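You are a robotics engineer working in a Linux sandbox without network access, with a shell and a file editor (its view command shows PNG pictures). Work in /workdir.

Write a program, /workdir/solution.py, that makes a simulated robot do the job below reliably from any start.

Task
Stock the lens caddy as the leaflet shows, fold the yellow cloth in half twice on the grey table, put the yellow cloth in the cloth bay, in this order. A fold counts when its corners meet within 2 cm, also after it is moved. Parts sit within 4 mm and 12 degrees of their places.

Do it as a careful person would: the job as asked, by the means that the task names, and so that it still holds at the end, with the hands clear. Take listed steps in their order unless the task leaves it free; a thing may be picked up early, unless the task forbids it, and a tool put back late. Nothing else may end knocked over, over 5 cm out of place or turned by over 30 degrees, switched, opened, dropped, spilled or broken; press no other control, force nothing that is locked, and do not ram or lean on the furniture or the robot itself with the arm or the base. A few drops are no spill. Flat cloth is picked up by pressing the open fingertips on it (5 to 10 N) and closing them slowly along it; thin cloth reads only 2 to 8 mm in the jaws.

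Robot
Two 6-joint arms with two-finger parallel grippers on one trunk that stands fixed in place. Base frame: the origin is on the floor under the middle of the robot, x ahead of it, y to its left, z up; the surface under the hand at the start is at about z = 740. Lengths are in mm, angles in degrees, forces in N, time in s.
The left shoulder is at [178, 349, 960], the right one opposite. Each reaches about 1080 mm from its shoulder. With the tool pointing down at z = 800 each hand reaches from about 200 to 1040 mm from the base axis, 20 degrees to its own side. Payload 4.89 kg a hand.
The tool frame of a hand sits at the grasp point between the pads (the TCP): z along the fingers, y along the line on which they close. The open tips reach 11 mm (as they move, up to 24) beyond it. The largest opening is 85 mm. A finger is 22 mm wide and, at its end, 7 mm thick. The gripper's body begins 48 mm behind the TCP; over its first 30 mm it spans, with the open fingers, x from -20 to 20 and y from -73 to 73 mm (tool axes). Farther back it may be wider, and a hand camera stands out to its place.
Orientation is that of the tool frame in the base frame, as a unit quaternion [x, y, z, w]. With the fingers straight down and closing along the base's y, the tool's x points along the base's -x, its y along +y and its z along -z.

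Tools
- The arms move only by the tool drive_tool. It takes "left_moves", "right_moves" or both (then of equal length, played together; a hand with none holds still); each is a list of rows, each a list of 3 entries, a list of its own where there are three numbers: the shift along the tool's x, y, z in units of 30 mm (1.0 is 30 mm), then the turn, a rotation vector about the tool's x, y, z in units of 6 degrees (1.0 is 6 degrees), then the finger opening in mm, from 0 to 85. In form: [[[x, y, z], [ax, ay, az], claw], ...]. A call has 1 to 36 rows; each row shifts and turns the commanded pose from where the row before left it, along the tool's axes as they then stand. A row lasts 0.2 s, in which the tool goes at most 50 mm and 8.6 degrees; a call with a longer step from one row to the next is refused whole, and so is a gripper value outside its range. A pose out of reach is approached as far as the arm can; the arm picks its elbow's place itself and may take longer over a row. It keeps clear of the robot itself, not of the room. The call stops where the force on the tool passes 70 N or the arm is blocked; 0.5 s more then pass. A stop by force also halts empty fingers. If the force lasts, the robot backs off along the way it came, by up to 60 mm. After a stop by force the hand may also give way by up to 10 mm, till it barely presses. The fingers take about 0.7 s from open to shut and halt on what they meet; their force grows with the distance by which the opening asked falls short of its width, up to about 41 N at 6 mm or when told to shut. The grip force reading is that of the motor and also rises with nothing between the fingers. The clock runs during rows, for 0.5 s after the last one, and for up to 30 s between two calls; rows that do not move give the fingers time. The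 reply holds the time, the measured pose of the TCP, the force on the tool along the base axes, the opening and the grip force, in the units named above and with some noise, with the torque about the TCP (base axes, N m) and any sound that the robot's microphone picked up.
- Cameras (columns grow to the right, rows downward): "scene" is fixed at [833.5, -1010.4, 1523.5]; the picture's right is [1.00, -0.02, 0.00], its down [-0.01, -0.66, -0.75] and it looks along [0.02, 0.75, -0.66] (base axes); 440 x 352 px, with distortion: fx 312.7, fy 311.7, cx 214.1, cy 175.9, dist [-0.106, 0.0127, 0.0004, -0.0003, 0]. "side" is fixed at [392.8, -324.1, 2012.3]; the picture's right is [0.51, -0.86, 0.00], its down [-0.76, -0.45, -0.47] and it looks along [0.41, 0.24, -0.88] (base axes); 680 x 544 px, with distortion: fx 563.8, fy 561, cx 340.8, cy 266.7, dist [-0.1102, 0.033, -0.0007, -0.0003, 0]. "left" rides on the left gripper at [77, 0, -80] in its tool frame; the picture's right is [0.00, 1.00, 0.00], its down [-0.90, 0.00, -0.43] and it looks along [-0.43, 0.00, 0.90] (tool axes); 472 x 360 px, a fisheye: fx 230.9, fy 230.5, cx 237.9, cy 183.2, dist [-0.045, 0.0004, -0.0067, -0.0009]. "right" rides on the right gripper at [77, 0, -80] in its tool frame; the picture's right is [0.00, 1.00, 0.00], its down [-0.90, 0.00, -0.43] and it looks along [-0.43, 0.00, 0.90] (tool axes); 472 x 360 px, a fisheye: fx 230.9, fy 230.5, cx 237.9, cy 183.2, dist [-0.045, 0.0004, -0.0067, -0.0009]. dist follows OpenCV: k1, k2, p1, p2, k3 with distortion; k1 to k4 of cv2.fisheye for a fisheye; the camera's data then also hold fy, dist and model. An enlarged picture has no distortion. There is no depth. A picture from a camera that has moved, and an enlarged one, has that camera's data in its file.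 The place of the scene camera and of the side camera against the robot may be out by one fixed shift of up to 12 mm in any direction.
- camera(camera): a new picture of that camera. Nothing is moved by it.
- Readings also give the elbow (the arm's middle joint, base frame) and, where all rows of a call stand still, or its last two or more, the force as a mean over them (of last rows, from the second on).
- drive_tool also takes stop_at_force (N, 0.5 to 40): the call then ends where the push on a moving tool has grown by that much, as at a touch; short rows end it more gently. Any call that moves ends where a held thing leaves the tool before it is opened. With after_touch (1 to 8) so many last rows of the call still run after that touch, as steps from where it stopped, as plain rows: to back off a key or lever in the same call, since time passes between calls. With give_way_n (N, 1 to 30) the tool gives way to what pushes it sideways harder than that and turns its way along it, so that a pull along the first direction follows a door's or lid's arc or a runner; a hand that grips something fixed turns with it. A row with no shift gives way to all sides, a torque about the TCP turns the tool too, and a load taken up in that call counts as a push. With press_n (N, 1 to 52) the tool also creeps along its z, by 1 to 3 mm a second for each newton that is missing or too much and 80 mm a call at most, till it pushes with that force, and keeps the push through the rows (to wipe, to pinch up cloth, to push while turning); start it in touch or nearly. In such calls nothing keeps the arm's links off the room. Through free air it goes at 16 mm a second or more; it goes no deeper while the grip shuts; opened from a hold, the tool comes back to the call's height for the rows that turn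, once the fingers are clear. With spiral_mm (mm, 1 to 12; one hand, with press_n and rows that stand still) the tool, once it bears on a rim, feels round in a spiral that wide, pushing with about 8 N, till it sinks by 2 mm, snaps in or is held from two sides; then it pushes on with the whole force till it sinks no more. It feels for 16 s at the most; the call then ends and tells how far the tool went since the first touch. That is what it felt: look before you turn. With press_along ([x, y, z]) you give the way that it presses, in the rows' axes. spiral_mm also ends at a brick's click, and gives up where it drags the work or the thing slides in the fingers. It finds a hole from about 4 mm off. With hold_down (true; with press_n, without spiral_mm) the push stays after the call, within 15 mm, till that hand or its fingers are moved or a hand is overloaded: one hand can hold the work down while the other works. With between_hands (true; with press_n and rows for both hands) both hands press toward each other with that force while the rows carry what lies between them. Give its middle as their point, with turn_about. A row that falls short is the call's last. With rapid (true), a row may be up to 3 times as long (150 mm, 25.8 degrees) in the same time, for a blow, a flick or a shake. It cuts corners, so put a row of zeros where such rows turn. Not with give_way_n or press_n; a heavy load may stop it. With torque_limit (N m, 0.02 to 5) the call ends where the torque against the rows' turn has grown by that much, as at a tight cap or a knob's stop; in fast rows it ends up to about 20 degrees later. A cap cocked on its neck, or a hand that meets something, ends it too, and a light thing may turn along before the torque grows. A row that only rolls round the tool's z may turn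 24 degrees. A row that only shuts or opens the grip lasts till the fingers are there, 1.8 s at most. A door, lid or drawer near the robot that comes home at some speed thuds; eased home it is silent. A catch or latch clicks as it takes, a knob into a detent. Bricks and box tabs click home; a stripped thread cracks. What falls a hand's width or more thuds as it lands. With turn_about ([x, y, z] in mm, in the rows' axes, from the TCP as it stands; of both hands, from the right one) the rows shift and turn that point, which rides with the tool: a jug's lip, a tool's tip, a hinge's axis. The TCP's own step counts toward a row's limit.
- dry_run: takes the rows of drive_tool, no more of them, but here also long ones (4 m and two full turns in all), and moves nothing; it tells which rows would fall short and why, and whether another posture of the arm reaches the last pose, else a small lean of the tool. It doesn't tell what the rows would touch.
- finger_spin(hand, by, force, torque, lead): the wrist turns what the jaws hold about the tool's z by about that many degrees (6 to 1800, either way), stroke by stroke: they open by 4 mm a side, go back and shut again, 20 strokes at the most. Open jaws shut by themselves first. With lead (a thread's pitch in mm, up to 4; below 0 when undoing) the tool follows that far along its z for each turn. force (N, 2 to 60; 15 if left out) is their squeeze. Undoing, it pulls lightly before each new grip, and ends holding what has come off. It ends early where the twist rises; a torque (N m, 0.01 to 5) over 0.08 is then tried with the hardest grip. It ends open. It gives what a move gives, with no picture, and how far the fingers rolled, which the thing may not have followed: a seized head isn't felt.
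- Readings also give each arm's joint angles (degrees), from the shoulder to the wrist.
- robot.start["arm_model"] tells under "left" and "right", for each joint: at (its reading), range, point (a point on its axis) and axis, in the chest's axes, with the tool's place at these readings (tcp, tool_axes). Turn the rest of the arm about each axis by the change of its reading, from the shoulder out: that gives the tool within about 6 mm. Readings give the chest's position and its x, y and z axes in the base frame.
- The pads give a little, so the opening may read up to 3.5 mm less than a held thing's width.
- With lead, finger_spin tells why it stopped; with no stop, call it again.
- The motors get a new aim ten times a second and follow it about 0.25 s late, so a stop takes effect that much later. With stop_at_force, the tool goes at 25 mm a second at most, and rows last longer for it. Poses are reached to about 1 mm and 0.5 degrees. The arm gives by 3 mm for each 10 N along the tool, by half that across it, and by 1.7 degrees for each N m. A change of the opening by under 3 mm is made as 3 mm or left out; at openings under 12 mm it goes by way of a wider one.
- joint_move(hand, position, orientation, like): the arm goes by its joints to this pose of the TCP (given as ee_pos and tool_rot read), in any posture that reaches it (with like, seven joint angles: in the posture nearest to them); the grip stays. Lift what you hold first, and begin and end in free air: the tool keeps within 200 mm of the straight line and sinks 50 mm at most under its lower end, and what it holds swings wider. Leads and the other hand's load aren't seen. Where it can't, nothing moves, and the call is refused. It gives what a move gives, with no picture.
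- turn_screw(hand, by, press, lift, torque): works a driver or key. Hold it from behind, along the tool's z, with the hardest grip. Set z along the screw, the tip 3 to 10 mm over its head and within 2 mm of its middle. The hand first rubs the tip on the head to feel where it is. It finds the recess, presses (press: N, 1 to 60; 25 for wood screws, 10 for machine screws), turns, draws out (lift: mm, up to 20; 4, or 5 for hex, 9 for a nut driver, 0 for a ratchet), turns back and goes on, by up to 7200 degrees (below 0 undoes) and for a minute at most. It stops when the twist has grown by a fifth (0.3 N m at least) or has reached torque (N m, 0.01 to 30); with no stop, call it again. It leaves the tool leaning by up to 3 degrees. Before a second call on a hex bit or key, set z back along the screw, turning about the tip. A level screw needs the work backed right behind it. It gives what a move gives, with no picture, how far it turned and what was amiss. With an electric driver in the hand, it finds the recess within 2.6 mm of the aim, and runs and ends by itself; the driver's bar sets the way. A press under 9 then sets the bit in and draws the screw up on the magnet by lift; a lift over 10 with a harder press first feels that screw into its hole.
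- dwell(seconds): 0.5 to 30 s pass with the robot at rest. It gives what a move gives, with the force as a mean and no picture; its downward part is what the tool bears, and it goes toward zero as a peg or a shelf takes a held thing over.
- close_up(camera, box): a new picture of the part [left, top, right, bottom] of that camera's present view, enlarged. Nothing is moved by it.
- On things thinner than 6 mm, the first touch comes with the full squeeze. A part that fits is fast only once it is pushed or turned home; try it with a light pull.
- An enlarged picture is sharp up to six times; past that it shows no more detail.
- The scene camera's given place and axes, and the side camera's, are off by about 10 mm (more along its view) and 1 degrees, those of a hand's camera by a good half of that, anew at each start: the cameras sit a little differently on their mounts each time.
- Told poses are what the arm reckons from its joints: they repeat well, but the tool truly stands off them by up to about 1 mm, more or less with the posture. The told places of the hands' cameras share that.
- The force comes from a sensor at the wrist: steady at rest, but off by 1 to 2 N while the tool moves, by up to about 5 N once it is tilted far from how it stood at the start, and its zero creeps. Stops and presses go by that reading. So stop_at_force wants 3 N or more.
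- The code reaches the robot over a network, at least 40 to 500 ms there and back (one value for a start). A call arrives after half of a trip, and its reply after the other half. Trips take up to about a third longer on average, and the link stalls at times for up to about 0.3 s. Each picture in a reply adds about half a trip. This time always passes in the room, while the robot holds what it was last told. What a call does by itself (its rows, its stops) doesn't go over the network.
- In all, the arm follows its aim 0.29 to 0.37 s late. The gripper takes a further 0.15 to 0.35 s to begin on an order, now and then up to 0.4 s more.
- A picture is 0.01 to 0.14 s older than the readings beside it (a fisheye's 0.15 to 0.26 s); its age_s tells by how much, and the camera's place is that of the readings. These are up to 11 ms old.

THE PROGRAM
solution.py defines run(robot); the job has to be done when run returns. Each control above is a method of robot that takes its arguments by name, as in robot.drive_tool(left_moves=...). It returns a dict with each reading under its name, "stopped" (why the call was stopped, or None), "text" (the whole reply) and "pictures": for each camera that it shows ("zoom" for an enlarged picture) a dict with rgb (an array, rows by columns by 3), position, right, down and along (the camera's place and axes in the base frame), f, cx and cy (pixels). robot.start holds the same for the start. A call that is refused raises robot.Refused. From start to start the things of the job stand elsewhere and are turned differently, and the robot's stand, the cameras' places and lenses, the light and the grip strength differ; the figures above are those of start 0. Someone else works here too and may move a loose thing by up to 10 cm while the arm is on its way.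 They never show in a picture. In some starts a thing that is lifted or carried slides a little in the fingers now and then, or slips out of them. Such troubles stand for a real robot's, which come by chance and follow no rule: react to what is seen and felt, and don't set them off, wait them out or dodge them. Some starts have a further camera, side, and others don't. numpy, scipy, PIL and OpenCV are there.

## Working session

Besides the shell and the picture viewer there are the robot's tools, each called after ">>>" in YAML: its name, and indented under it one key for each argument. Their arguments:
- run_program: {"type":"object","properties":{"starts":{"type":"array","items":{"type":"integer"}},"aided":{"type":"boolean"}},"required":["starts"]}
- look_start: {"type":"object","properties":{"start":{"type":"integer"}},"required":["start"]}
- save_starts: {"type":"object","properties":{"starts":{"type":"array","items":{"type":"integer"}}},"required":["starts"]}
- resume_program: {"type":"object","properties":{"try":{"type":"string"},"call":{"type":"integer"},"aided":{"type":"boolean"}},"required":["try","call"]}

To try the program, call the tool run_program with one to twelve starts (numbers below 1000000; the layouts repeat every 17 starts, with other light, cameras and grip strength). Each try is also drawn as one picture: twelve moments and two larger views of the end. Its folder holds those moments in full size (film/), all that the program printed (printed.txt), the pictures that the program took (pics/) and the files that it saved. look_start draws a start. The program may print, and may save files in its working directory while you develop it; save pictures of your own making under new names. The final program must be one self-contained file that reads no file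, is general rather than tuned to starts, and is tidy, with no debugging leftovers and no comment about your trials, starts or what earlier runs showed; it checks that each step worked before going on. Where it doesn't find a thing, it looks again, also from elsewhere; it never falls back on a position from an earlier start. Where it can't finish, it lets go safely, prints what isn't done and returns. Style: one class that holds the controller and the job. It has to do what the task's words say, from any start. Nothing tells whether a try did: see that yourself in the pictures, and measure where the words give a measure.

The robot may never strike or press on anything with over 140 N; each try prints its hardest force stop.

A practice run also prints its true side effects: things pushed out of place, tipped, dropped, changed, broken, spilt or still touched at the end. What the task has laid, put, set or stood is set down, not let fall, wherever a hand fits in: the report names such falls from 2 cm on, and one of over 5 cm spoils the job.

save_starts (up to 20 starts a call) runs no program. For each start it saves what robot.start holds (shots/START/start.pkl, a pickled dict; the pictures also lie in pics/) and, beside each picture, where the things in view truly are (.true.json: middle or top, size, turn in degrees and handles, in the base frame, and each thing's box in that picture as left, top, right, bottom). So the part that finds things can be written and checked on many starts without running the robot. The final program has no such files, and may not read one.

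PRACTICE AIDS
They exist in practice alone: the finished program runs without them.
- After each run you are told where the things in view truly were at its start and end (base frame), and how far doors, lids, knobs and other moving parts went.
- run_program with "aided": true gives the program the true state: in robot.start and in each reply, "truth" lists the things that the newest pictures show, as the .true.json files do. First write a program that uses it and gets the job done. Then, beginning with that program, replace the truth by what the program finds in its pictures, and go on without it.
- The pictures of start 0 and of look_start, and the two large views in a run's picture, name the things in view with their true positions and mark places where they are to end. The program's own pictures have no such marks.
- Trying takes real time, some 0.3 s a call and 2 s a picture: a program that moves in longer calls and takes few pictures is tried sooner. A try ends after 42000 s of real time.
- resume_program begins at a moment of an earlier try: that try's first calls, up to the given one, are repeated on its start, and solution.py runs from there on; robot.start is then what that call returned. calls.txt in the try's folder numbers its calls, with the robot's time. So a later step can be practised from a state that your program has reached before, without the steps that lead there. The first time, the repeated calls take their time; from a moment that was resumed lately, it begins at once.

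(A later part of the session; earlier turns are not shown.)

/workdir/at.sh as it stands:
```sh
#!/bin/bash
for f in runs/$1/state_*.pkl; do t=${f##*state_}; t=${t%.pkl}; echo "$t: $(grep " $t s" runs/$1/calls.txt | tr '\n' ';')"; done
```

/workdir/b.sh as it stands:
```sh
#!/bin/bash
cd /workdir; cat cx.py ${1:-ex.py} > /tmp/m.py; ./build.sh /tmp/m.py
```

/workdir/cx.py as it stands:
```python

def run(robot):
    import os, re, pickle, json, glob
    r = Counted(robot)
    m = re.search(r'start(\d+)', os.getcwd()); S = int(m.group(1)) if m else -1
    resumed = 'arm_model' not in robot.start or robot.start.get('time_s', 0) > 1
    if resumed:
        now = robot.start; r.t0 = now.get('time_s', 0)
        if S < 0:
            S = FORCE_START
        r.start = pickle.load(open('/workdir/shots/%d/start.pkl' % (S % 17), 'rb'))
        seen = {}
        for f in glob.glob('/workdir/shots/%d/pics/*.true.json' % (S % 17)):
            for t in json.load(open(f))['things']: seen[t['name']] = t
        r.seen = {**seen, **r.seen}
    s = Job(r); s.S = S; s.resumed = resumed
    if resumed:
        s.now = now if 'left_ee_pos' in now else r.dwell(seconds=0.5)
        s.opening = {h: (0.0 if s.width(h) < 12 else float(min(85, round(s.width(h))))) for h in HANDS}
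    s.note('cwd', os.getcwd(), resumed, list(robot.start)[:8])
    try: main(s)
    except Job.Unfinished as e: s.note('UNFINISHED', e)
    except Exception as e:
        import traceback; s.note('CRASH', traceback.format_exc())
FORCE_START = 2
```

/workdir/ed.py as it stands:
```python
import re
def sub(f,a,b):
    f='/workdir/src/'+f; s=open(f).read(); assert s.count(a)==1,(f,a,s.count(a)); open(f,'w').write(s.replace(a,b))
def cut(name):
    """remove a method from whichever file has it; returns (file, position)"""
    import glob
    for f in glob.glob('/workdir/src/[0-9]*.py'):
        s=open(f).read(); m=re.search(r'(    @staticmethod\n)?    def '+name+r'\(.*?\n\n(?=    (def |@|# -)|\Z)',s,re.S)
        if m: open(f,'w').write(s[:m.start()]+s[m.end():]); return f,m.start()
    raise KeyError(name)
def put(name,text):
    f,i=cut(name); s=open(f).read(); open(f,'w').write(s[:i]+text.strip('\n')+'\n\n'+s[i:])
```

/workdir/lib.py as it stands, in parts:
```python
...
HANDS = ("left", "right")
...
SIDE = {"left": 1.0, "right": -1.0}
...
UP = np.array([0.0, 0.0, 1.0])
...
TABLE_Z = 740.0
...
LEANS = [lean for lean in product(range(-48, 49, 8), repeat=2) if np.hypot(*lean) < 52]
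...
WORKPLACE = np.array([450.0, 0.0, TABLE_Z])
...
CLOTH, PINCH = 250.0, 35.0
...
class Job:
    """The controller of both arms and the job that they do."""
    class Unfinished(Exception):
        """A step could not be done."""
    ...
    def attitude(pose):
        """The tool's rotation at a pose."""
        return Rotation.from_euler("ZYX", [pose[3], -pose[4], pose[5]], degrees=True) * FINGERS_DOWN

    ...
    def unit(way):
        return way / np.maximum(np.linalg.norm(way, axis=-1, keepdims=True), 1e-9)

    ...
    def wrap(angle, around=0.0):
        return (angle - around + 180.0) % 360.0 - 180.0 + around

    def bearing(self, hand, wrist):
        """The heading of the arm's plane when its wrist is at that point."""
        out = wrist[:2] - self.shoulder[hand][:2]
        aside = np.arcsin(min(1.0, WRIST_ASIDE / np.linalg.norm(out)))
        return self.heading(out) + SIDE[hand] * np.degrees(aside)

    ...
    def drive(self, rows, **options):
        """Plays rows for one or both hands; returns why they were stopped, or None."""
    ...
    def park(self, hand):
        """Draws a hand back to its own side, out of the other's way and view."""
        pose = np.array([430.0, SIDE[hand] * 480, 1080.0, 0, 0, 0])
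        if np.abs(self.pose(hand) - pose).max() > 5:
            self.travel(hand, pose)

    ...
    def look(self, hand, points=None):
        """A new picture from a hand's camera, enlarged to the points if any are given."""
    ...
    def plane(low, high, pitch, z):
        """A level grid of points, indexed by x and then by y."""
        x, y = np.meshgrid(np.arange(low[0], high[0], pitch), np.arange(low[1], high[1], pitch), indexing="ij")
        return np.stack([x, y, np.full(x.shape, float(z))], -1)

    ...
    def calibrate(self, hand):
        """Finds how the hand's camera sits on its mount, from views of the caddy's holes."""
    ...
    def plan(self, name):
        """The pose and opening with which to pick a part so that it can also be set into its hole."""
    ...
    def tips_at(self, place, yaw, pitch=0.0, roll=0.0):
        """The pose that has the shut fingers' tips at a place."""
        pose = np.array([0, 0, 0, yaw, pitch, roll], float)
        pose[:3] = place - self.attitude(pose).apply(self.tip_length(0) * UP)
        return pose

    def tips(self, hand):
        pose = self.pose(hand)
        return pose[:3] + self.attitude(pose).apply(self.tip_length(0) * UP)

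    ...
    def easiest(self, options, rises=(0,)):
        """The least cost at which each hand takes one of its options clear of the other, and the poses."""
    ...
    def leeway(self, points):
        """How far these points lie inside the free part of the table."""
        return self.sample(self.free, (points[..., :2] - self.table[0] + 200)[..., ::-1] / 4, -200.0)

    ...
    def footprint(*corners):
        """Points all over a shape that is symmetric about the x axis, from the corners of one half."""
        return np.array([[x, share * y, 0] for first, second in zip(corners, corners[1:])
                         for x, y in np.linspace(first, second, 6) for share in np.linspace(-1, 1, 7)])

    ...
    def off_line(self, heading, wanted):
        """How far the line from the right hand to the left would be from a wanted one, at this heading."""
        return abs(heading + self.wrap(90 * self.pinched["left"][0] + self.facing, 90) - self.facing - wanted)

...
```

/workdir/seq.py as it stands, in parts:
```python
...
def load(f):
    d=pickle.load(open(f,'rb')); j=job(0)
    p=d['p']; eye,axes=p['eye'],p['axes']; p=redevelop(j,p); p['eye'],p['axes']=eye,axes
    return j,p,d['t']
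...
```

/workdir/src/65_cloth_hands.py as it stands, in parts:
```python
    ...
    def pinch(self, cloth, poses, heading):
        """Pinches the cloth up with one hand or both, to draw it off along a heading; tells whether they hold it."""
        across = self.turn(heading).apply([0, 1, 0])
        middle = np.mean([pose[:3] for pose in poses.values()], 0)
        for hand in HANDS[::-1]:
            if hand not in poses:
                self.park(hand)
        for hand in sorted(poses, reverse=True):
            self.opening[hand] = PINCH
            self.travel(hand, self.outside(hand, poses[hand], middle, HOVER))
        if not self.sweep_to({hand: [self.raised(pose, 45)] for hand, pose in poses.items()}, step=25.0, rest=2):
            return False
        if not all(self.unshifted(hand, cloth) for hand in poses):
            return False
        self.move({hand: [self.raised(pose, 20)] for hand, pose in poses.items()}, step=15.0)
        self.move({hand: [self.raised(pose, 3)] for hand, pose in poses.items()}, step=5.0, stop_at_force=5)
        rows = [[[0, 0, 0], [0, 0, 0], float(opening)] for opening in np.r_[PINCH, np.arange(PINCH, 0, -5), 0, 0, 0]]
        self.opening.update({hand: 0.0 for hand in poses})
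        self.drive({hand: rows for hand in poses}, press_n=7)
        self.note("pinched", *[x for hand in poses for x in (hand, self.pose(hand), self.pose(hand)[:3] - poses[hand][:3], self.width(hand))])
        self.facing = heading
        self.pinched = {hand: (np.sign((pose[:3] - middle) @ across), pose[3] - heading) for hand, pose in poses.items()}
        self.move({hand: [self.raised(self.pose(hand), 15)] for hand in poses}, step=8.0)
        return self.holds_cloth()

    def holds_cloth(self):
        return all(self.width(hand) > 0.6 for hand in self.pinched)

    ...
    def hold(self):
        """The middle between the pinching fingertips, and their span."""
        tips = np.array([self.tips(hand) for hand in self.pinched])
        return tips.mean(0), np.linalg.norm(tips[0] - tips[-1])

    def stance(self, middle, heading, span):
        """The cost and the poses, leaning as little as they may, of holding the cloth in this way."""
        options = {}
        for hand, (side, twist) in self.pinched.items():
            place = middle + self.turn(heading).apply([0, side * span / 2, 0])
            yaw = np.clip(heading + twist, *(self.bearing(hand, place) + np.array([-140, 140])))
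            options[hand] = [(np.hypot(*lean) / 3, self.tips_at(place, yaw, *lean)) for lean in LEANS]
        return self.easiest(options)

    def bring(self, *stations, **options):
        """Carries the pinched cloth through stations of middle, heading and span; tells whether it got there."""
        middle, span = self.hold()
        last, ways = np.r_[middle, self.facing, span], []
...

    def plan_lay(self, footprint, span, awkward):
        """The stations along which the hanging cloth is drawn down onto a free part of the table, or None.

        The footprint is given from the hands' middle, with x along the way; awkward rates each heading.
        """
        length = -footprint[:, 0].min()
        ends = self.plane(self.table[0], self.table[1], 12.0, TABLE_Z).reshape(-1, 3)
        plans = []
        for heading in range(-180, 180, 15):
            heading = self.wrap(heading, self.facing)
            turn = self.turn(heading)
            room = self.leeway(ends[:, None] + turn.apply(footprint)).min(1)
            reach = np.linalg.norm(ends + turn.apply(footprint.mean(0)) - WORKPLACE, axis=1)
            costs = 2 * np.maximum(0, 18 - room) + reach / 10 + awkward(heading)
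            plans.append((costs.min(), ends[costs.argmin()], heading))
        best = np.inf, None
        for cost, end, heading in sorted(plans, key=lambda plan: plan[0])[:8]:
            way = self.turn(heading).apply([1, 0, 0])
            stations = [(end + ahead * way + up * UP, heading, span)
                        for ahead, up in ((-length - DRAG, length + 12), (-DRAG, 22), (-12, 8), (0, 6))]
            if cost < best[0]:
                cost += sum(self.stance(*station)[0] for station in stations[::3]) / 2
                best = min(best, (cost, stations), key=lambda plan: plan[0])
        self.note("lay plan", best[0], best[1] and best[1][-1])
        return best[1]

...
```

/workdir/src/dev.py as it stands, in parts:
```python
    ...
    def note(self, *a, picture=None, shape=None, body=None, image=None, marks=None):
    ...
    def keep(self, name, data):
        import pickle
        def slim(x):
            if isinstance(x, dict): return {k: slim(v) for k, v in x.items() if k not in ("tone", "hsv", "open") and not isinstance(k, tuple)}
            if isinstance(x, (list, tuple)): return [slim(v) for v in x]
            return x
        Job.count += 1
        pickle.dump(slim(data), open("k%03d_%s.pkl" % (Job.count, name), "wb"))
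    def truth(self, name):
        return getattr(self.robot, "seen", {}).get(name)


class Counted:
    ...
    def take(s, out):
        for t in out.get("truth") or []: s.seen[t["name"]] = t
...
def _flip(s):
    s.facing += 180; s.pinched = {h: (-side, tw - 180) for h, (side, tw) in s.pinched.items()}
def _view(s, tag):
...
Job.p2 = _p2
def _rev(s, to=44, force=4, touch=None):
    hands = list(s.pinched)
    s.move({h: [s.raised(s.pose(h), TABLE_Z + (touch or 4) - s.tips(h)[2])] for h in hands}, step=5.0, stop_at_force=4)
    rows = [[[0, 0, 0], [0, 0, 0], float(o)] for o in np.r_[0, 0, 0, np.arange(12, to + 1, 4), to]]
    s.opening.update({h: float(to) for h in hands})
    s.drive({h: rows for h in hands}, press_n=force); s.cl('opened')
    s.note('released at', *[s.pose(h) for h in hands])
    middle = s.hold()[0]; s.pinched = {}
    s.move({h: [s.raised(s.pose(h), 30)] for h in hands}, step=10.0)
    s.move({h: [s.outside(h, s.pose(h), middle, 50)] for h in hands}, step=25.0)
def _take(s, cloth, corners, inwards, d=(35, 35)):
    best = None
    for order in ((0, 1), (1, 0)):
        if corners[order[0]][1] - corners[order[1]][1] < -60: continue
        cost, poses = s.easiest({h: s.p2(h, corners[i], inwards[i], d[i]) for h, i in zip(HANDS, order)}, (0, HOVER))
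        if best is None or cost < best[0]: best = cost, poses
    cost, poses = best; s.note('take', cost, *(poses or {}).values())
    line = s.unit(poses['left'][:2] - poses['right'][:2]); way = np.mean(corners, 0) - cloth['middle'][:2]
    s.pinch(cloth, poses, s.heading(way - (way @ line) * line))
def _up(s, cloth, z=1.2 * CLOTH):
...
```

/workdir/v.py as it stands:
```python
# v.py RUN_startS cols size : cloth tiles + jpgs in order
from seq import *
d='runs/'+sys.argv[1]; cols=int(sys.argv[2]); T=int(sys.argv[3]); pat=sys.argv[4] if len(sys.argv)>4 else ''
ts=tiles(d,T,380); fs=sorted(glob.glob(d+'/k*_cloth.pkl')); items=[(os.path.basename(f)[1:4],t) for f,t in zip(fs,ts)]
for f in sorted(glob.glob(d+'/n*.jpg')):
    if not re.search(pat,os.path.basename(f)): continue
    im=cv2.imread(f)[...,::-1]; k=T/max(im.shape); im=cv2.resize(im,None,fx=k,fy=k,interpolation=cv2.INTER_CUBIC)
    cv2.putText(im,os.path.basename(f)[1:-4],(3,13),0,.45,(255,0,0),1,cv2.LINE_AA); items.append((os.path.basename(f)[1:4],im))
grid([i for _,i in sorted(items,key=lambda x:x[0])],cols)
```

View /tmp/a.png

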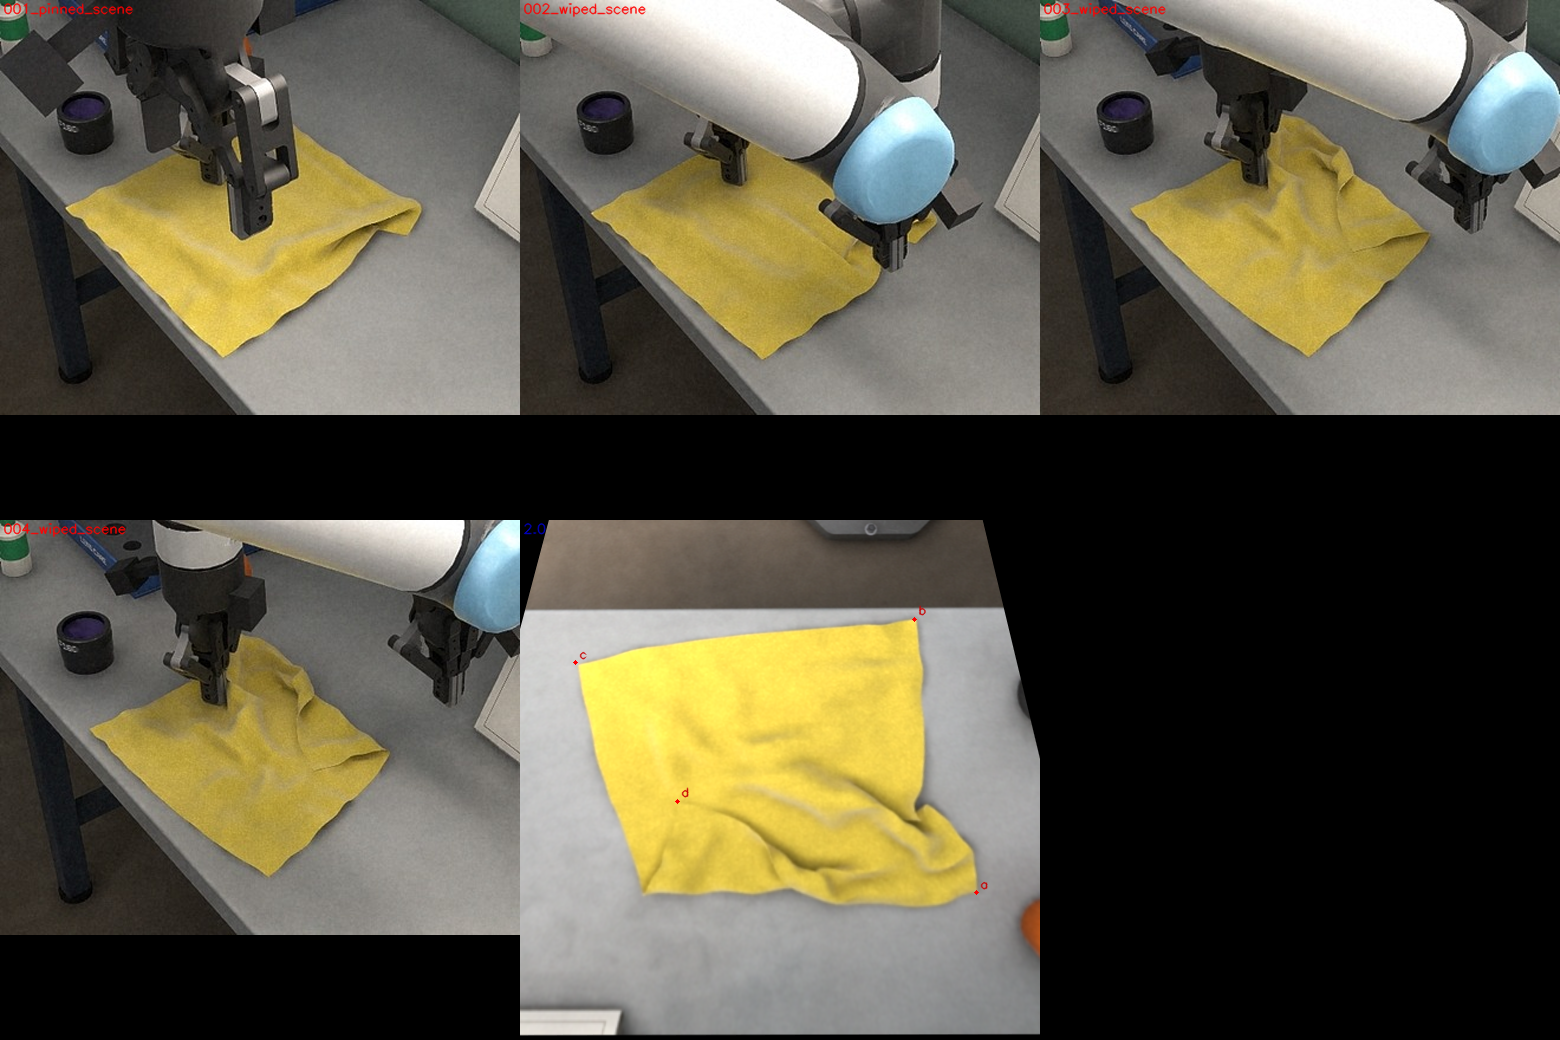

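```bash
cd /workdir
python3 - <<'EOF'
from ed import *
put('stance','''
    def stance(self, middle, heading, span):
        """The cost and the poses, leaning as little as they may, of holding the cloth in this way."""
        options = {}
        for hand, (side, twist, pitch) in self.pinched.items():
            place = middle + self.turn(heading).apply([0, side * span / 2, 0])
            yaw = np.clip(heading + twist, *(self.bearing(hand, place) + np.array([-145, 145])))
            options[hand] = [(np.hypot(lean[0] - pitch, 1.5 * lean[1]) / 3 + abs(heading + twist - yaw),
                              self.tips_at(place, yaw, *lean))
                             for lean in LEANS if not lean[1] or place[2] > TABLE_Z + 35]
        return self.easiest(options)
''')
sub('65_cloth_hands.py','''        self.pinched = {hand: (np.sign((pose[:3] - middle) @ across), pose[3] - heading) for hand, pose in poses.items()}''',
'''        self.pinched = {hand: (np.sign((pose[:3] - middle) @ across), pose[3] - heading, pose[4])
                        for hand, pose in poses.items()}''')
put('plan_lay','''
    def plan_lay(self, footprint, path, span, awkward):
        """The stations along which the hanging cloth is laid on a free part of the table, or None.

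        The footprint and the path, as steps ahead and up, are given from where the hands' middle
        ends, with x along their heading; awkward rates each heading.
        """
        ends = self.plane(self.table[0], self.table[1], 12.0, TABLE_Z).reshape(-1, 3)
        plans = []
        for heading in range(-180, 180, 15):
            heading = self.wrap(heading, self.facing)
            turn = self.turn(heading)
            room = self.leeway(ends[:, None] + turn.apply(footprint)).min(1)
            reach = np.linalg.norm(ends + turn.apply(footprint.mean(0)) - WORKPLACE, axis=1)
            costs = 2 * np.maximum(0, 25 - room) + reach / 10 + awkward(heading)
            plans.append((costs.min(), ends[costs.argmin()], heading))
        best = np.inf, None
        for cost, end, heading in sorted(plans, key=lambda plan: plan[0])[:10]:
            way = self.turn(heading).apply([1, 0, 0])
            stations = [(end + ahead * way + up * UP, heading, span) for ahead, up in path]
            if cost < best[0]:
                cost += sum(self.stance(*station)[0] for station in (stations[0], stations[-1])) / 2
                best = min(best, (cost, stations), key=lambda plan: plan[0])
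        self.note("lay plan", best[0], best[1] and best[1][-1])
        return best[1]
''')
EOF
sed -i 's/{h: (-side, tw - 180) for h, (side, tw) in s.pinched.items()}/{h: (-side, tw - 180, p) for h, (side, tw, p) in s.pinched.items()}/' src/dev.py
cat >> src/dev.py <<'EOF'
def _under(s, far, width, wanted, d=37, top=0):
    """fold-under with true targets; far = indices of the free corners"""
    span = s.hold()[1]; inset = d / 2 ** .5
    end = 125 - inset
    path = [(x - end, z) for x, z in ((150, 235), (135, 200), (20, 88), (-8, 85), (40, 70), (end, 14))]
    st = s.plan_lay(s.footprint((65, width / 2 + 5), (-115, width / 2 + 5)), path, span, lambda heading: min(s.off_line(heading, w) for w in wanted) / 3)
    s.bring(st[0], step=30.0, rest=8); s.cl('over'); s.note('tips', *[s.tips(h) for h in HANDS]); s.shot('hang', s.hold()[0] - 100 * UP, 380, ('scene',))
    s.bring(*st[1:4], step=16.0, rest=2); s.cl('apex'); s.shot('apex', s.hold()[0] - 40 * UP, 380)
    s.bring(st[4], step=16.0, rest=2); q = s.cl('look')
    pics = [s.look(h) for h in HANDS]; s.keep('target', dict(p=pics, q=q, st=st, poses=[s.pose(h) for h in HANDS]))
    for p in pics: s.note('look', picture=p)
    s.save(st=st)
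    across = s.turn(s.facing).apply([0, 1, 0])
    T = sorted([np.mean([q[i] for i in f], 0) for f in far], key=lambda t: t @ across)
    heading = s.wrap(s.heading(T[1] - T[0]) - 90, s.facing); way = s.turn(heading).apply([1, 0, 0])
    mid = (T[0] + T[1]) / 2 - inset * way; mid[2] = TABLE_Z + 14 + top
    s.note('target', mid, heading, 'planned', st[-1], np.linalg.norm(T[1] - T[0]))
    s.bring((mid - 25 * way + 28 * UP, heading, span), (mid, heading, span), step=12.0, rest=2); s.cl('placed')
    s.rev(touch=4 + top)
Job.under = _under
EOF
cat > e6.py <<'EOF'
def main(s):
    if not s.load():
        s.dev_setup(); s.park('left'); s.note('cal', s.calibrate('right'))
        s.park('right'); s.note('cal', s.calibrate('left')); s.park('left'); s.save()
    s.unshifted = lambda *a: True
    cloth, q = s.view('0')
    c = q.mean(0)
    s.take(cloth, [q[0, :2], q[3, :2]], [s.unit((c - q[i])[:2]) for i in (0, 3)])
    middle, span = s.hold()
    s.bring((middle - s.turn(s.facing).apply([110, 0, 0]) + 150 * UP, s.facing, span), (middle - s.turn(s.facing).apply([150, 0, 0]) + 250 * UP, s.facing, span), step=25.)
    s.under([(1,), (2,)], 250, (45, 135))
    s.view('1'); s.shot('free', s.truth('yellow cloth')['centre'], 380); s.save()
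EOF
./b.sh e6.py; cat mock.py | head -60
```

```text
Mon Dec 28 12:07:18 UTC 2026
from devlib import *
import json, time
class Mock:
    Refused=Exception
    def __init__(s,n):
        s.start=dict(pickle.load(open(f'/workdir/shots/{n%17}/start.pkl','rb'))); T={}
        for f in glob.glob(f'/workdir/shots/{n%17}/pics/*.true.json'):
            t=json.load(open(f)); t=t if isinstance(t,list) else t.get('things',t)
            for x in t: T[x['name']]=x
        s.seen=T; s.now=dict(s.start); s.calls=0; s.job=None; s.worst=[99,99,99]
    def drive_tool(s,**k):
        s.calls+=1; now=dict(s.now,stopped=None,text='')
        n=len(k.get('left_moves') or k['right_moves']); assert 1<=n<=36
        for i in range(n):
            for h in HANDS:
                if h+'_moves' in k:
                    assert len(k[h+'_moves'])==n
                    d,a,g=k[h+'_moves'][i]; assert np.linalg.norm(d)*30<=50 and np.linalg.norm(a)*6<=8.6,(d,a)
                    R=Rotation.from_quat(now[h+'_tool_rot']); now[h+'_ee_pos']=now[h+'_ee_pos']+R.apply(np.array(d)*30.); now[h+'_tool_rot']=(R*Rotation.from_rotvec(np.array(a)*6.,degrees=True)).as_quat(); now[h+'_gripper_width']=max(g,1.5)
            j=s.job; P={h:j.pose_of(h,now[h+'_ee_pos'],Rotation.from_quat(now[h+'_tool_rot'])) for h in HANDS}; B={h:j.limbs(h,P[h]) for h in HANDS}
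            s.worst=np.minimum(s.worst,[j.apart(*B.values()),min(j.apart(b,j.clutter) for b in B.values()),min(j.spare_reach(h,P[h]) for h in HANDS)])
            now['time_s']+=.2
            if k.get('stop_at_force')==3.5 and np.linalg.norm(now['left_ee_pos']-now['right_ee_pos'])>225: now['stopped']='force'; break
        now['time_s']+=.8; s.now=now; return now
def mjob(n,verbose=False,stocked=True):
    r=Mock(n); j=Job(r); r.job=j
    j.note=(lambda *a,**k:print(*[np.round(x,1) if isinstance(x,(float,np.ndarray)) else x for x in a])) if verbose else (lambda *a,**k:None); j.keep=lambda *a,**k:None
    if stocked:
        cd=r.seen['lens caddy']
        for nm,p in PARTS.items(): r.seen[nm]=dict(centre=np.array(cd['centre'])+j.turn(cd['yaw']).apply([*p['hole'][:2],0]))
    j.dev_setup(); j.unshifted=lambda *a:True; j.dev_hang=j.dev_laid=lambda:None; j.park('left'); j.park('right'); r.worst=[99,99,99]
    return j
def synth(j,poly):
    poly=np.array(poly,float)[:,:2]; mid=np.r_[poly.mean(0),742.]; g=j.plane(mid-280,mid+280,1.,742)
    m=np.zeros(g.shape[:2],np.uint8); cv2.fillPoly(m,[np.round(poly-g[0,0,:2])[:,::-1].astype(np.int32)],1); m=m>0
    o=np.concatenate([np.linspace(a,b,int(np.linalg.norm(a-b)),endpoint=False) for a,b in zip(poly,np.roll(poly,-1,0))])
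    return dict(origin=g[0,0,:2],depth=ndimage.distance_transform_edt(m)-ndimage.distance_transform_edt(~m),rough=0.*m,outline=o,middle=g[m].mean(0),area=m.sum()/62500,whole=True)
def spy(j):
    u=j.unpinch
    def f(): j.last=(j.hold(),j.facing); u()
    j.unpinch=f
def laid(j,pts):
    (m,sp),h=j.last; return m[:2]+j.turn(h).apply(np.c_[pts,np.zeros(len(pts))])[:,:2]
if __name__=='__main__':
  for n in map(int,sys.argv[2:]):
    j=mjob(n,sys.argv[1]=='v'); spy(j); t=time.time(); out=[]
    def rep(tag): (m,sp),h=j.last; out.append('%s %s h%d w%s'%(tag,m[:2].astype(int),h,np.array(j.robot.worst).astype(int))); j.robot.worst=[99,99,99]
    c=np.array(j.robot.seen['yellow cloth']['centre'])[:2]
    j.shake_out(synth(j,c+[[0,-120],[35,-80],[35,40],[0,110],[-35,40],[-35,-80]]),[]); rep('one')
    j.shake_out(synth(j,laid(j,[[20,0],[-225,80],[-260,30],[-330,0],[-260,-40],[-200,-60]])),[]); rep('two')
    j.shake_out(synth(j,laid(j,[[15,125],[-235,125],[-235,-125],[-100,-125],[15,-60]])),[]); rep('two')
    cl=synth(j,laid(j,[[15,125],[-235,125],[-235,-125],[15,-125]])); middle,sides,_=j.rectangle(cl)
    j.fold(cl,[np.array([middle+d,middle-d]) for d in sides],125,(45,135)); rep('f1')
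    cl=synth(j,laid(j,[[10,125],[-115,125],[-115,-125],[10,-125]])); middle,sides,_=j.rectangle(cl)
    j.fold(cl,[np.array([middle+sides[0],middle-sides[0]])],125,(90,)); rep('f2')
    print(n,j.table[0].astype(int),'cpu %d sim %d'%(time.time()-t,j.now['time_s']),*out,sep=' | ')
```

>>> resume_program:
  try: "014_start1"
  call: 96
  aided: true

```text
start 1: the program ran to its end; ended at 395 s after 67 calls; force stops 0; side effects: none; picture: runs/023_start1/film.png
truly, at the start (base frame, mm): lens caddy middle [747.0, 116.0, 754.0], turned -105.0 degrees; spare lens middle [621.0, 337.0, 761.0], turned -152.0 degrees; air blower middle [508.0, 126.0, 789.0], turned -51.0 degrees; wipes tin middle [744.0, 332.0, 768.0], turned -39.0 degrees; lens fluid bottle middle [516.0, 258.0, 780.0], turned 106.0 degrees; swab tube middle [533.0, 204.0, 778.0], turned -127.0 degrees; lens brush middle [687.0, 280.0, 778.0], turned 57.0 degrees; inspection torch middle [868.0, 274.0, 777.0], turned -145.0 degrees; yellow cloth middle [609.0, -263.0, 754.0], its own corners [[617.0, -139.0, 742.0], [644.0, -228.0, 741.0], [660.0, -372.0, 741.0], [596.0, -252.0, 778.0]], 21% lying open; grey table top [699.0, -155.0, 740.0], turned -90.0 degrees; cloth bay top [813.0, 98.0, 744.0], turned -105.0 degrees
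truly, at the end (base frame, mm): lens caddy middle [747.0, 116.0, 754.0], turned -105.0 degrees; spare lens middle [621.0, 337.0, 761.0], turned -152.0 degrees; air blower middle [508.0, 126.0, 789.0], turned -51.0 degrees; wipes tin middle [744.0, 332.0, 768.0], turned -39.0 degrees; lens fluid bottle middle [516.0, 258.0, 780.0], turned 106.0 degrees; swab tube middle [533.0, 204.0, 778.0], turned -127.0 degrees; lens brush middle [687.0, 280.0, 778.0], turned 57.0 degrees; inspection torch middle [868.0, 274.0, 777.0], turned -145.0 degrees; yellow cloth middle [580.0, -198.0, 753.0], its own corners [[585.0, -305.0, 756.0], [589.0, -258.0, 744.0], [525.0, -189.0, 748.0], [657.0, -239.0, 741.0]], 27% lying open; grey table top [699.0, -155.0, 740.0], turned -90.0 degrees; cloth bay top [813.0, 98.0, 744.0], turned -105.0 degrees
```

```bash
cd /workdir; cat runs/023_start1/log.txt | cut -c1-220; python3 v.py 023_start1 4 480; ./at.sh 023_start1
```

```text
    0  252.2 c0  cwd /workdir/runs/023_start1 True ['stopped', 'text', 'time_s', 'left_ee_pos', 'left_tool_rot', 'left_force', 'left_moment', 'left_gripper_width']
   45  284.1 c16  calibration right [4.6,-4.1,-15.2,-0.5,0.6,0.6] 0.98 [746.1,115.3,740.0] -104.69
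   45  284.1 c16  cal True
   98  322.2 c33  calibration left [-6.7,-0.5,0.2,-0.3,-0.5,-0.3] 0.99 [746.8,115.4,740.0] -104.68
   98  322.2 c33  cal True
  104  328.2 c35  SAVED
  111  331.6 c38  CL STATE 0 [[710, -277, 741], [475, -244, 741], [490, 0, 749], [729, -31, 741]] 753.00 0.89 sides [247.0,237.0,245.0,241.0] diag [354.0,331.0]
  111  331.6 c38  take 0.00 [702.1,-53.4,764.2,-140.1,0.0,0.0] [688.4,-249.5,764.2,128.1,0.0,0.0]
  154  352.0 c44  pinched left [702.4,-54.0,764.9,-140.0,0.1,0.3] [0.3,-0.6,0.7] 0.00 right [688.7,-249.0,765.0,128.0,0.4,0.0] [0.3,0.5,0.8] 2.20
  178  356.6 c46  lay plan 26.84 (array([ 649., -140.,  754.]), np.float64(-30.000000000000004), np.float64(194.08414200050402))
  198  360.7 c47  CL over [[658, -282, 986], [586, -267, 791], [538, -133, 741], [647, -248, 781]] 988.00 0.15 sides [208.0,208.0,151.0,163.0] diag [311.0,65.0]
  198  360.7 c47  tips [742.0,-81.2,975.6] [645.0,-249.2,974.4]
  199  360.7 c48 n002 hang_scene
  225  365.4 c49  CL apex [[520, -204, 836], [566, -232, 743], [540, -142, 748], [633, -246, 741]] 838.00 0.27 sides [153.0,107.0,94.0,140.0] diag [109.0,68.0]
  226  365.4 c50 n003 apex_scene
  229  365.4 c51 n004 apex_side
  241  367.9 c52  CL look [[562, -228, 822], [567, -233, 744], [540, -142, 748], [634, -247, 741]] 825.00 0.26 sides [110.0,78.0,95.0,141.0] diag [116.0,69.0]
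  247  367.9 c54 n006 look
  247  367.9 c54 n007 look
  253  369.6 c55  SAVED
  253  369.6 c55  target [528.4,-194.9,754.0] 16.53 planned (array([ 649., -140.,  754.]), np.float64(-30.000000000000004), np.float64(194.08414200050402)) 95.01
  283  375.0 c56  CL placed [[587, -304, 765], [589, -259, 744], [526, -190, 748], [656, -241, 741]] 780.00 0.26 sides [96.0,50.0,94.0,140.0] diag [130.0,69.0]
  318  380.2 c58  CL opened [[600, -283, 751], [589, -258, 744], [525, -189, 748], [657, -239, 741]] 778.00 0.26 sides [73.0,28.0,94.0,141.0] diag [120.0,71.0]
  318  380.2 c58  released at [500.2,-102.3,761.7,-119.6,-0.0,0.0] [555.7,-287.2,763.2,144.6,0.5,-0.3]
  346  393.0 c64  CL STATE 1 [[585, -305, 756], [589, -258, 744], [525, -189, 748], [657, -239, 741]] 778.00 0.27 sides [99.0,49.0,94.0,141.0] diag [131.0,71.0]
  347  393.0 c65 n009 free_scene
  348  393.0 c66 n010 free_side
  350  395.4 c67  SAVED
328.2: 131 328.2 s dwell;
369.6: 151 369.6 s dwell;
395.4: 163 395.4 s dwell;
```

View /tmp/a.png

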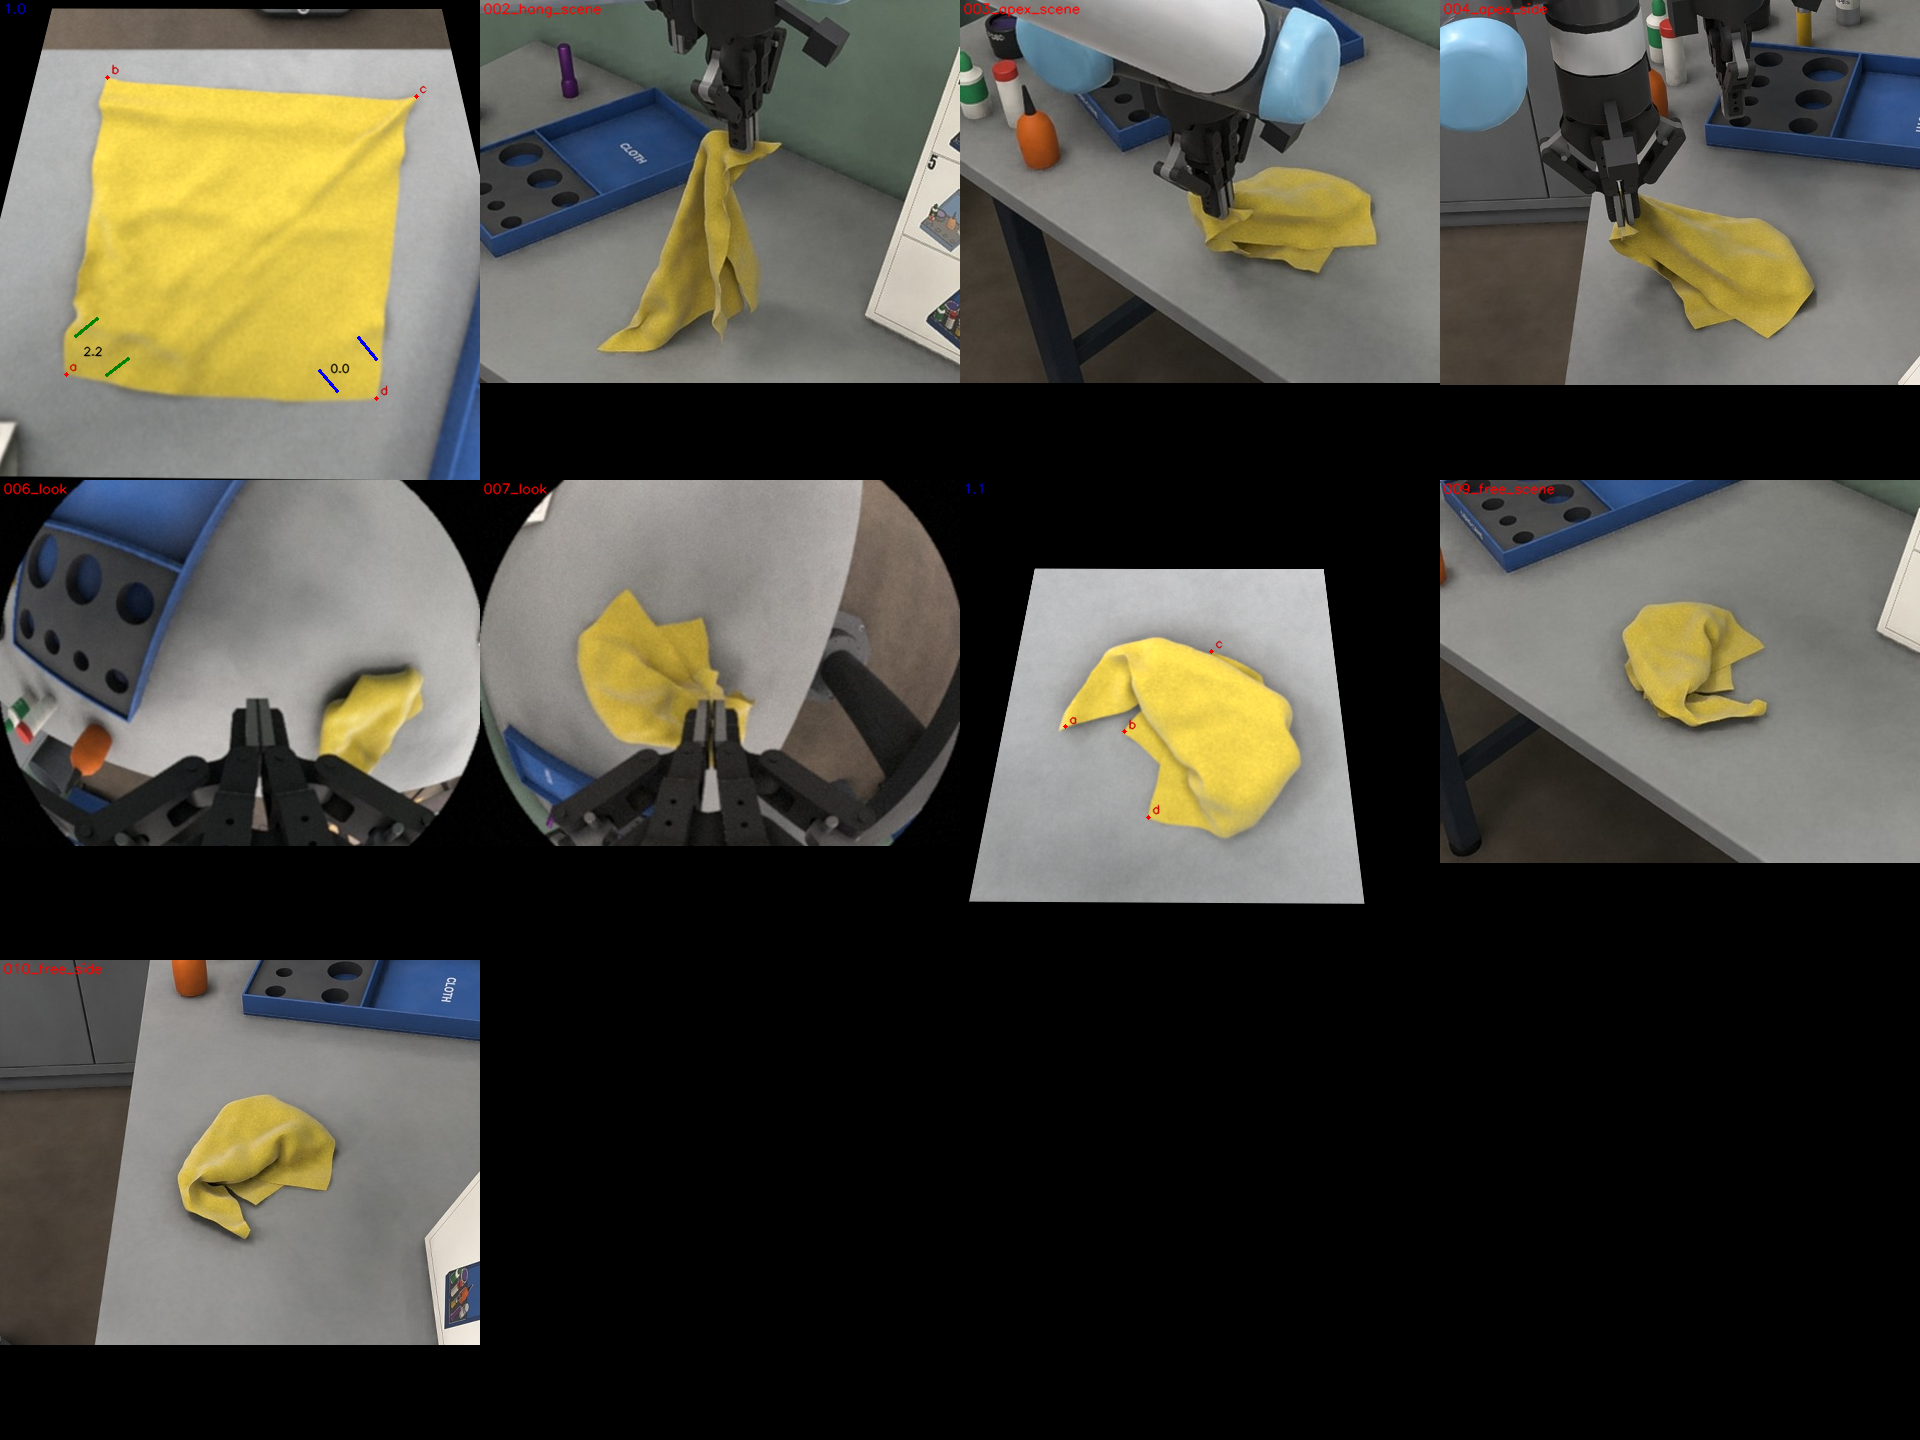

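```bash
cd /workdir && python3 - <<'EOF'
from ed import *
sub('65_cloth_hands.py','''        rows = [[[0, 0, 0], [0, 0, 0], float(opening)] for opening in np.r_[PINCH, np.arange(PINCH, 0, -5), 0, 0, 0]]
        self.opening.update({hand: 0.0 for hand in poses})
        self.drive({hand: rows for hand in poses}, press_n=7)
''','''        self.gather(poses, np.r_[PINCH, PINCH, np.arange(PINCH - 5, 0, -5), 0, 0, 0], 7)
''')
sub('65_cloth_hands.py','''    def holds_cloth(self):''','''    def gather(self, hands, openings, force):
        """Takes the jaws through these openings with their tips pressed on the cloth.

        Two hands give way to each other by as much cloth as their inner fingers gather or let out.
        """
        line = self.unit((self.tips("left") - self.tips("right")) * [1, 1, 0]) * (len(hands) > 1)
        rows = {}
        for hand in hands:
            way = self.attitude(self.pose(hand)).inv().apply(SIDE[hand] * line)
            changes = np.diff(openings, prepend=self.opening[hand])
            rows[hand] = [[(way * abs(way[1]) * change / 60).tolist(), [0, 0, 0], float(opening)]
                          for opening, change in zip(openings, changes)]
            self.opening[hand] = float(openings[-1])
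        self.drive(rows, press_n=force)

    def holds_cloth(self):''')
s=open('/workdir/src/dev.py').read()
s=s.replace('''    rows = [[[0, 0, 0], [0, 0, 0], float(o)] for o in np.r_[0, 0, 0, np.arange(12, to + 1, 4), to]]
    s.opening.update({h: float(to) for h in hands})
    s.drive({h: rows for h in hands}, press_n=force); s.cl('opened')''','''    s.gather(hands, np.r_[0, 0, 0, np.arange(12, to + 1, 4), to], force); s.cl('opened')''')
s=s.replace("    s.pinch(cloth, poses, s.heading(way - (way @ line) * line))","    if not s.pinch(cloth, poses, s.heading(way - (way @ line) * line)): raise s.Unfinished('pinch')")
s=s.replace("def _rev(s, to=44,","def _rev(s, to=40,")
open('/workdir/src/dev.py','w').write(s)
EOF
./b.sh e6.py
```

```text
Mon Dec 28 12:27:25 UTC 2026
```

>>> resume_program:
  try: "023_start1"
  call: 131
  aided: true

```text
start 1: the program ran to its end; ended at 391 s after 32 calls; force stops 0; side effects: none; picture: runs/024_start1/film.png
truly, at the start (base frame, mm): lens caddy middle [747.0, 116.0, 754.0], turned -105.0 degrees; spare lens middle [621.0, 337.0, 761.0], turned -152.0 degrees; air blower middle [508.0, 126.0, 789.0], turned -51.0 degrees; wipes tin middle [744.0, 332.0, 768.0], turned -39.0 degrees; lens fluid bottle middle [516.0, 258.0, 780.0], turned 106.0 degrees; swab tube middle [533.0, 204.0, 778.0], turned -127.0 degrees; lens brush middle [687.0, 280.0, 778.0], turned 57.0 degrees; inspection torch middle [868.0, 274.0, 777.0], turned -145.0 degrees; yellow cloth middle [609.0, -263.0, 754.0], its own corners [[617.0, -139.0, 742.0], [644.0, -228.0, 741.0], [660.0, -372.0, 741.0], [596.0, -252.0, 778.0]], 21% lying open; grey table top [699.0, -155.0, 740.0], turned -90.0 degrees; cloth bay top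 [813.0, 98.0, 744.0], turned -105.0 degrees
truly, at the end (base frame, mm): lens caddy middle [747.0, 116.0, 754.0], turned -105.0 degrees; spare lens middle [621.0, 337.0, 761.0], turned -152.0 degrees; air blower middle [508.0, 126.0, 789.0], turned -51.0 degrees; wipes tin middle [744.0, 332.0, 768.0], turned -39.0 degrees; lens fluid bottle middle [516.0, 258.0, 780.0], turned 106.0 degrees; swab tube middle [533.0, 204.0, 778.0], turned -127.0 degrees; lens brush middle [687.0, 280.0, 778.0], turned 57.0 degrees; inspection torch middle [868.0, 274.0, 777.0], turned -145.0 degrees; yellow cloth middle [617.0, -111.0, 744.0], its own corners [[587.0, -242.0, 745.0], [591.0, -247.0, 743.0], [745.0, -43.0, 741.0], [729.0, -48.0, 743.0]], 49% lying open; grey table top [699.0, -155.0, 740.0], turned -90.0 degrees; cloth bay top [813.0, 98.0, 744.0], turned -105.0 degrees
```

```bash
cd /workdir; cat runs/024_start1/log.txt | cut -c1-220; python3 v.py 024_start1 4 400; ./at.sh 024_start1
```

```text
    0  328.2 c0  cwd /workdir/runs/024_start1 True ['stopped', 'text', 'time_s', 'left_ee_pos', 'left_tool_rot', 'left_force', 'left_mean force', 'left_moment']
    0  328.2 c0  LOADED /workdir/runs/023_start1/state_328.2.pkl
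    8  331.6 c3  CL STATE 0 [[710, -277, 741], [475, -244, 741], [490, 0, 749], [729, -31, 741]] 753.00 0.89 sides [247.0,237.0,245.0,241.0] diag [354.0,331.0]
    8  331.6 c3  take 0.00 [702.1,-53.4,764.2,-140.1,0.0,0.0] [688.4,-249.5,764.2,128.1,0.0,0.0]
   45  350.9 c9  pinched left [701.3,-65.8,765.0,-140.4,-0.3,-0.2] [-0.8,-12.4,0.8] 1.10 right [688.8,-237.9,765.0,128.0,-0.0,-0.3] [0.4,11.6,0.8] 2.20
   70  355.5 c11  lay plan 26.84 (array([ 649., -140.,  754.]), np.float64(-30.0), np.float64(171.18665720270926))
   90  359.6 c12  CL over [[663, -276, 987], [601, -232, 789], [766, -61, 776], [764, -81, 954]] 992.00 0.17 sides [222.0,212.0,238.0,179.0] diag [318.0,277.0]
   90  359.6 c12  tips [736.0,-91.9,974.5] [650.5,-240.8,974.6]
   92  359.6 c13 n002 hang_scene
  120  364.3 c14  CL apex [[526, -196, 838], [589, -242, 742], [735, -40, 741], [627, -1, 803]] 842.00 0.52 sides [222.0,124.0,249.0,130.0] diag [278.0,251.0]
  122  364.3 c15 n003 apex_scene
  125  364.3 c16 n004 apex_side
  137  366.8 c17  CL look [[568, -220, 822], [589, -242, 742], [735, -40, 741], [667, -24, 787]] 827.00 0.46 sides [222.0,86.0,249.0,84.0] diag [259.0,236.0]
  143  366.8 c19 n006 look
  143  366.8 c19 n007 look
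  155  368.5 c20  SAVED
  155  368.5 c20  target [640.8,-125.7,754.0] -35.86 planned (array([ 649., -140.,  754.]), np.float64(-30.0), np.float64(171.18665720270926)) 249.24
  183  371.3 c21  CL placed [[600, -230, 767], [591, -244, 742], [743, -45, 741], [722, -48, 742]] 771.00 0.46 sides [221.0,30.0,250.0,21.0] diag [235.0,236.0]
  220  375.9 c23  CL opened [[586, -243, 742], [591, -249, 741], [746, -43, 741], [729, -48, 742]] 764.00 0.49 sides [242.0,8.0,258.0,18.0] diag [256.0,244.0]
  220  375.9 c23  released at [699.3,-44.7,764.0,-172.1,-0.1,-0.1] [583.4,-205.6,764.2,96.3,0.2,-0.2]
  250  388.8 c29  CL STATE 1 [[587, -242, 745], [591, -247, 743], [745, -43, 741], [729, -48, 743]] 763.00 0.49 sides [240.0,7.0,256.0,17.0] diag [254.0,242.0]
  251  388.8 c30 n009 free_scene
  252  388.8 c31 n010 free_side
  254  391.3 c32  SAVED
368.5: 151 368.5 s dwell;
391.3: 163 391.3 s dwell;
```

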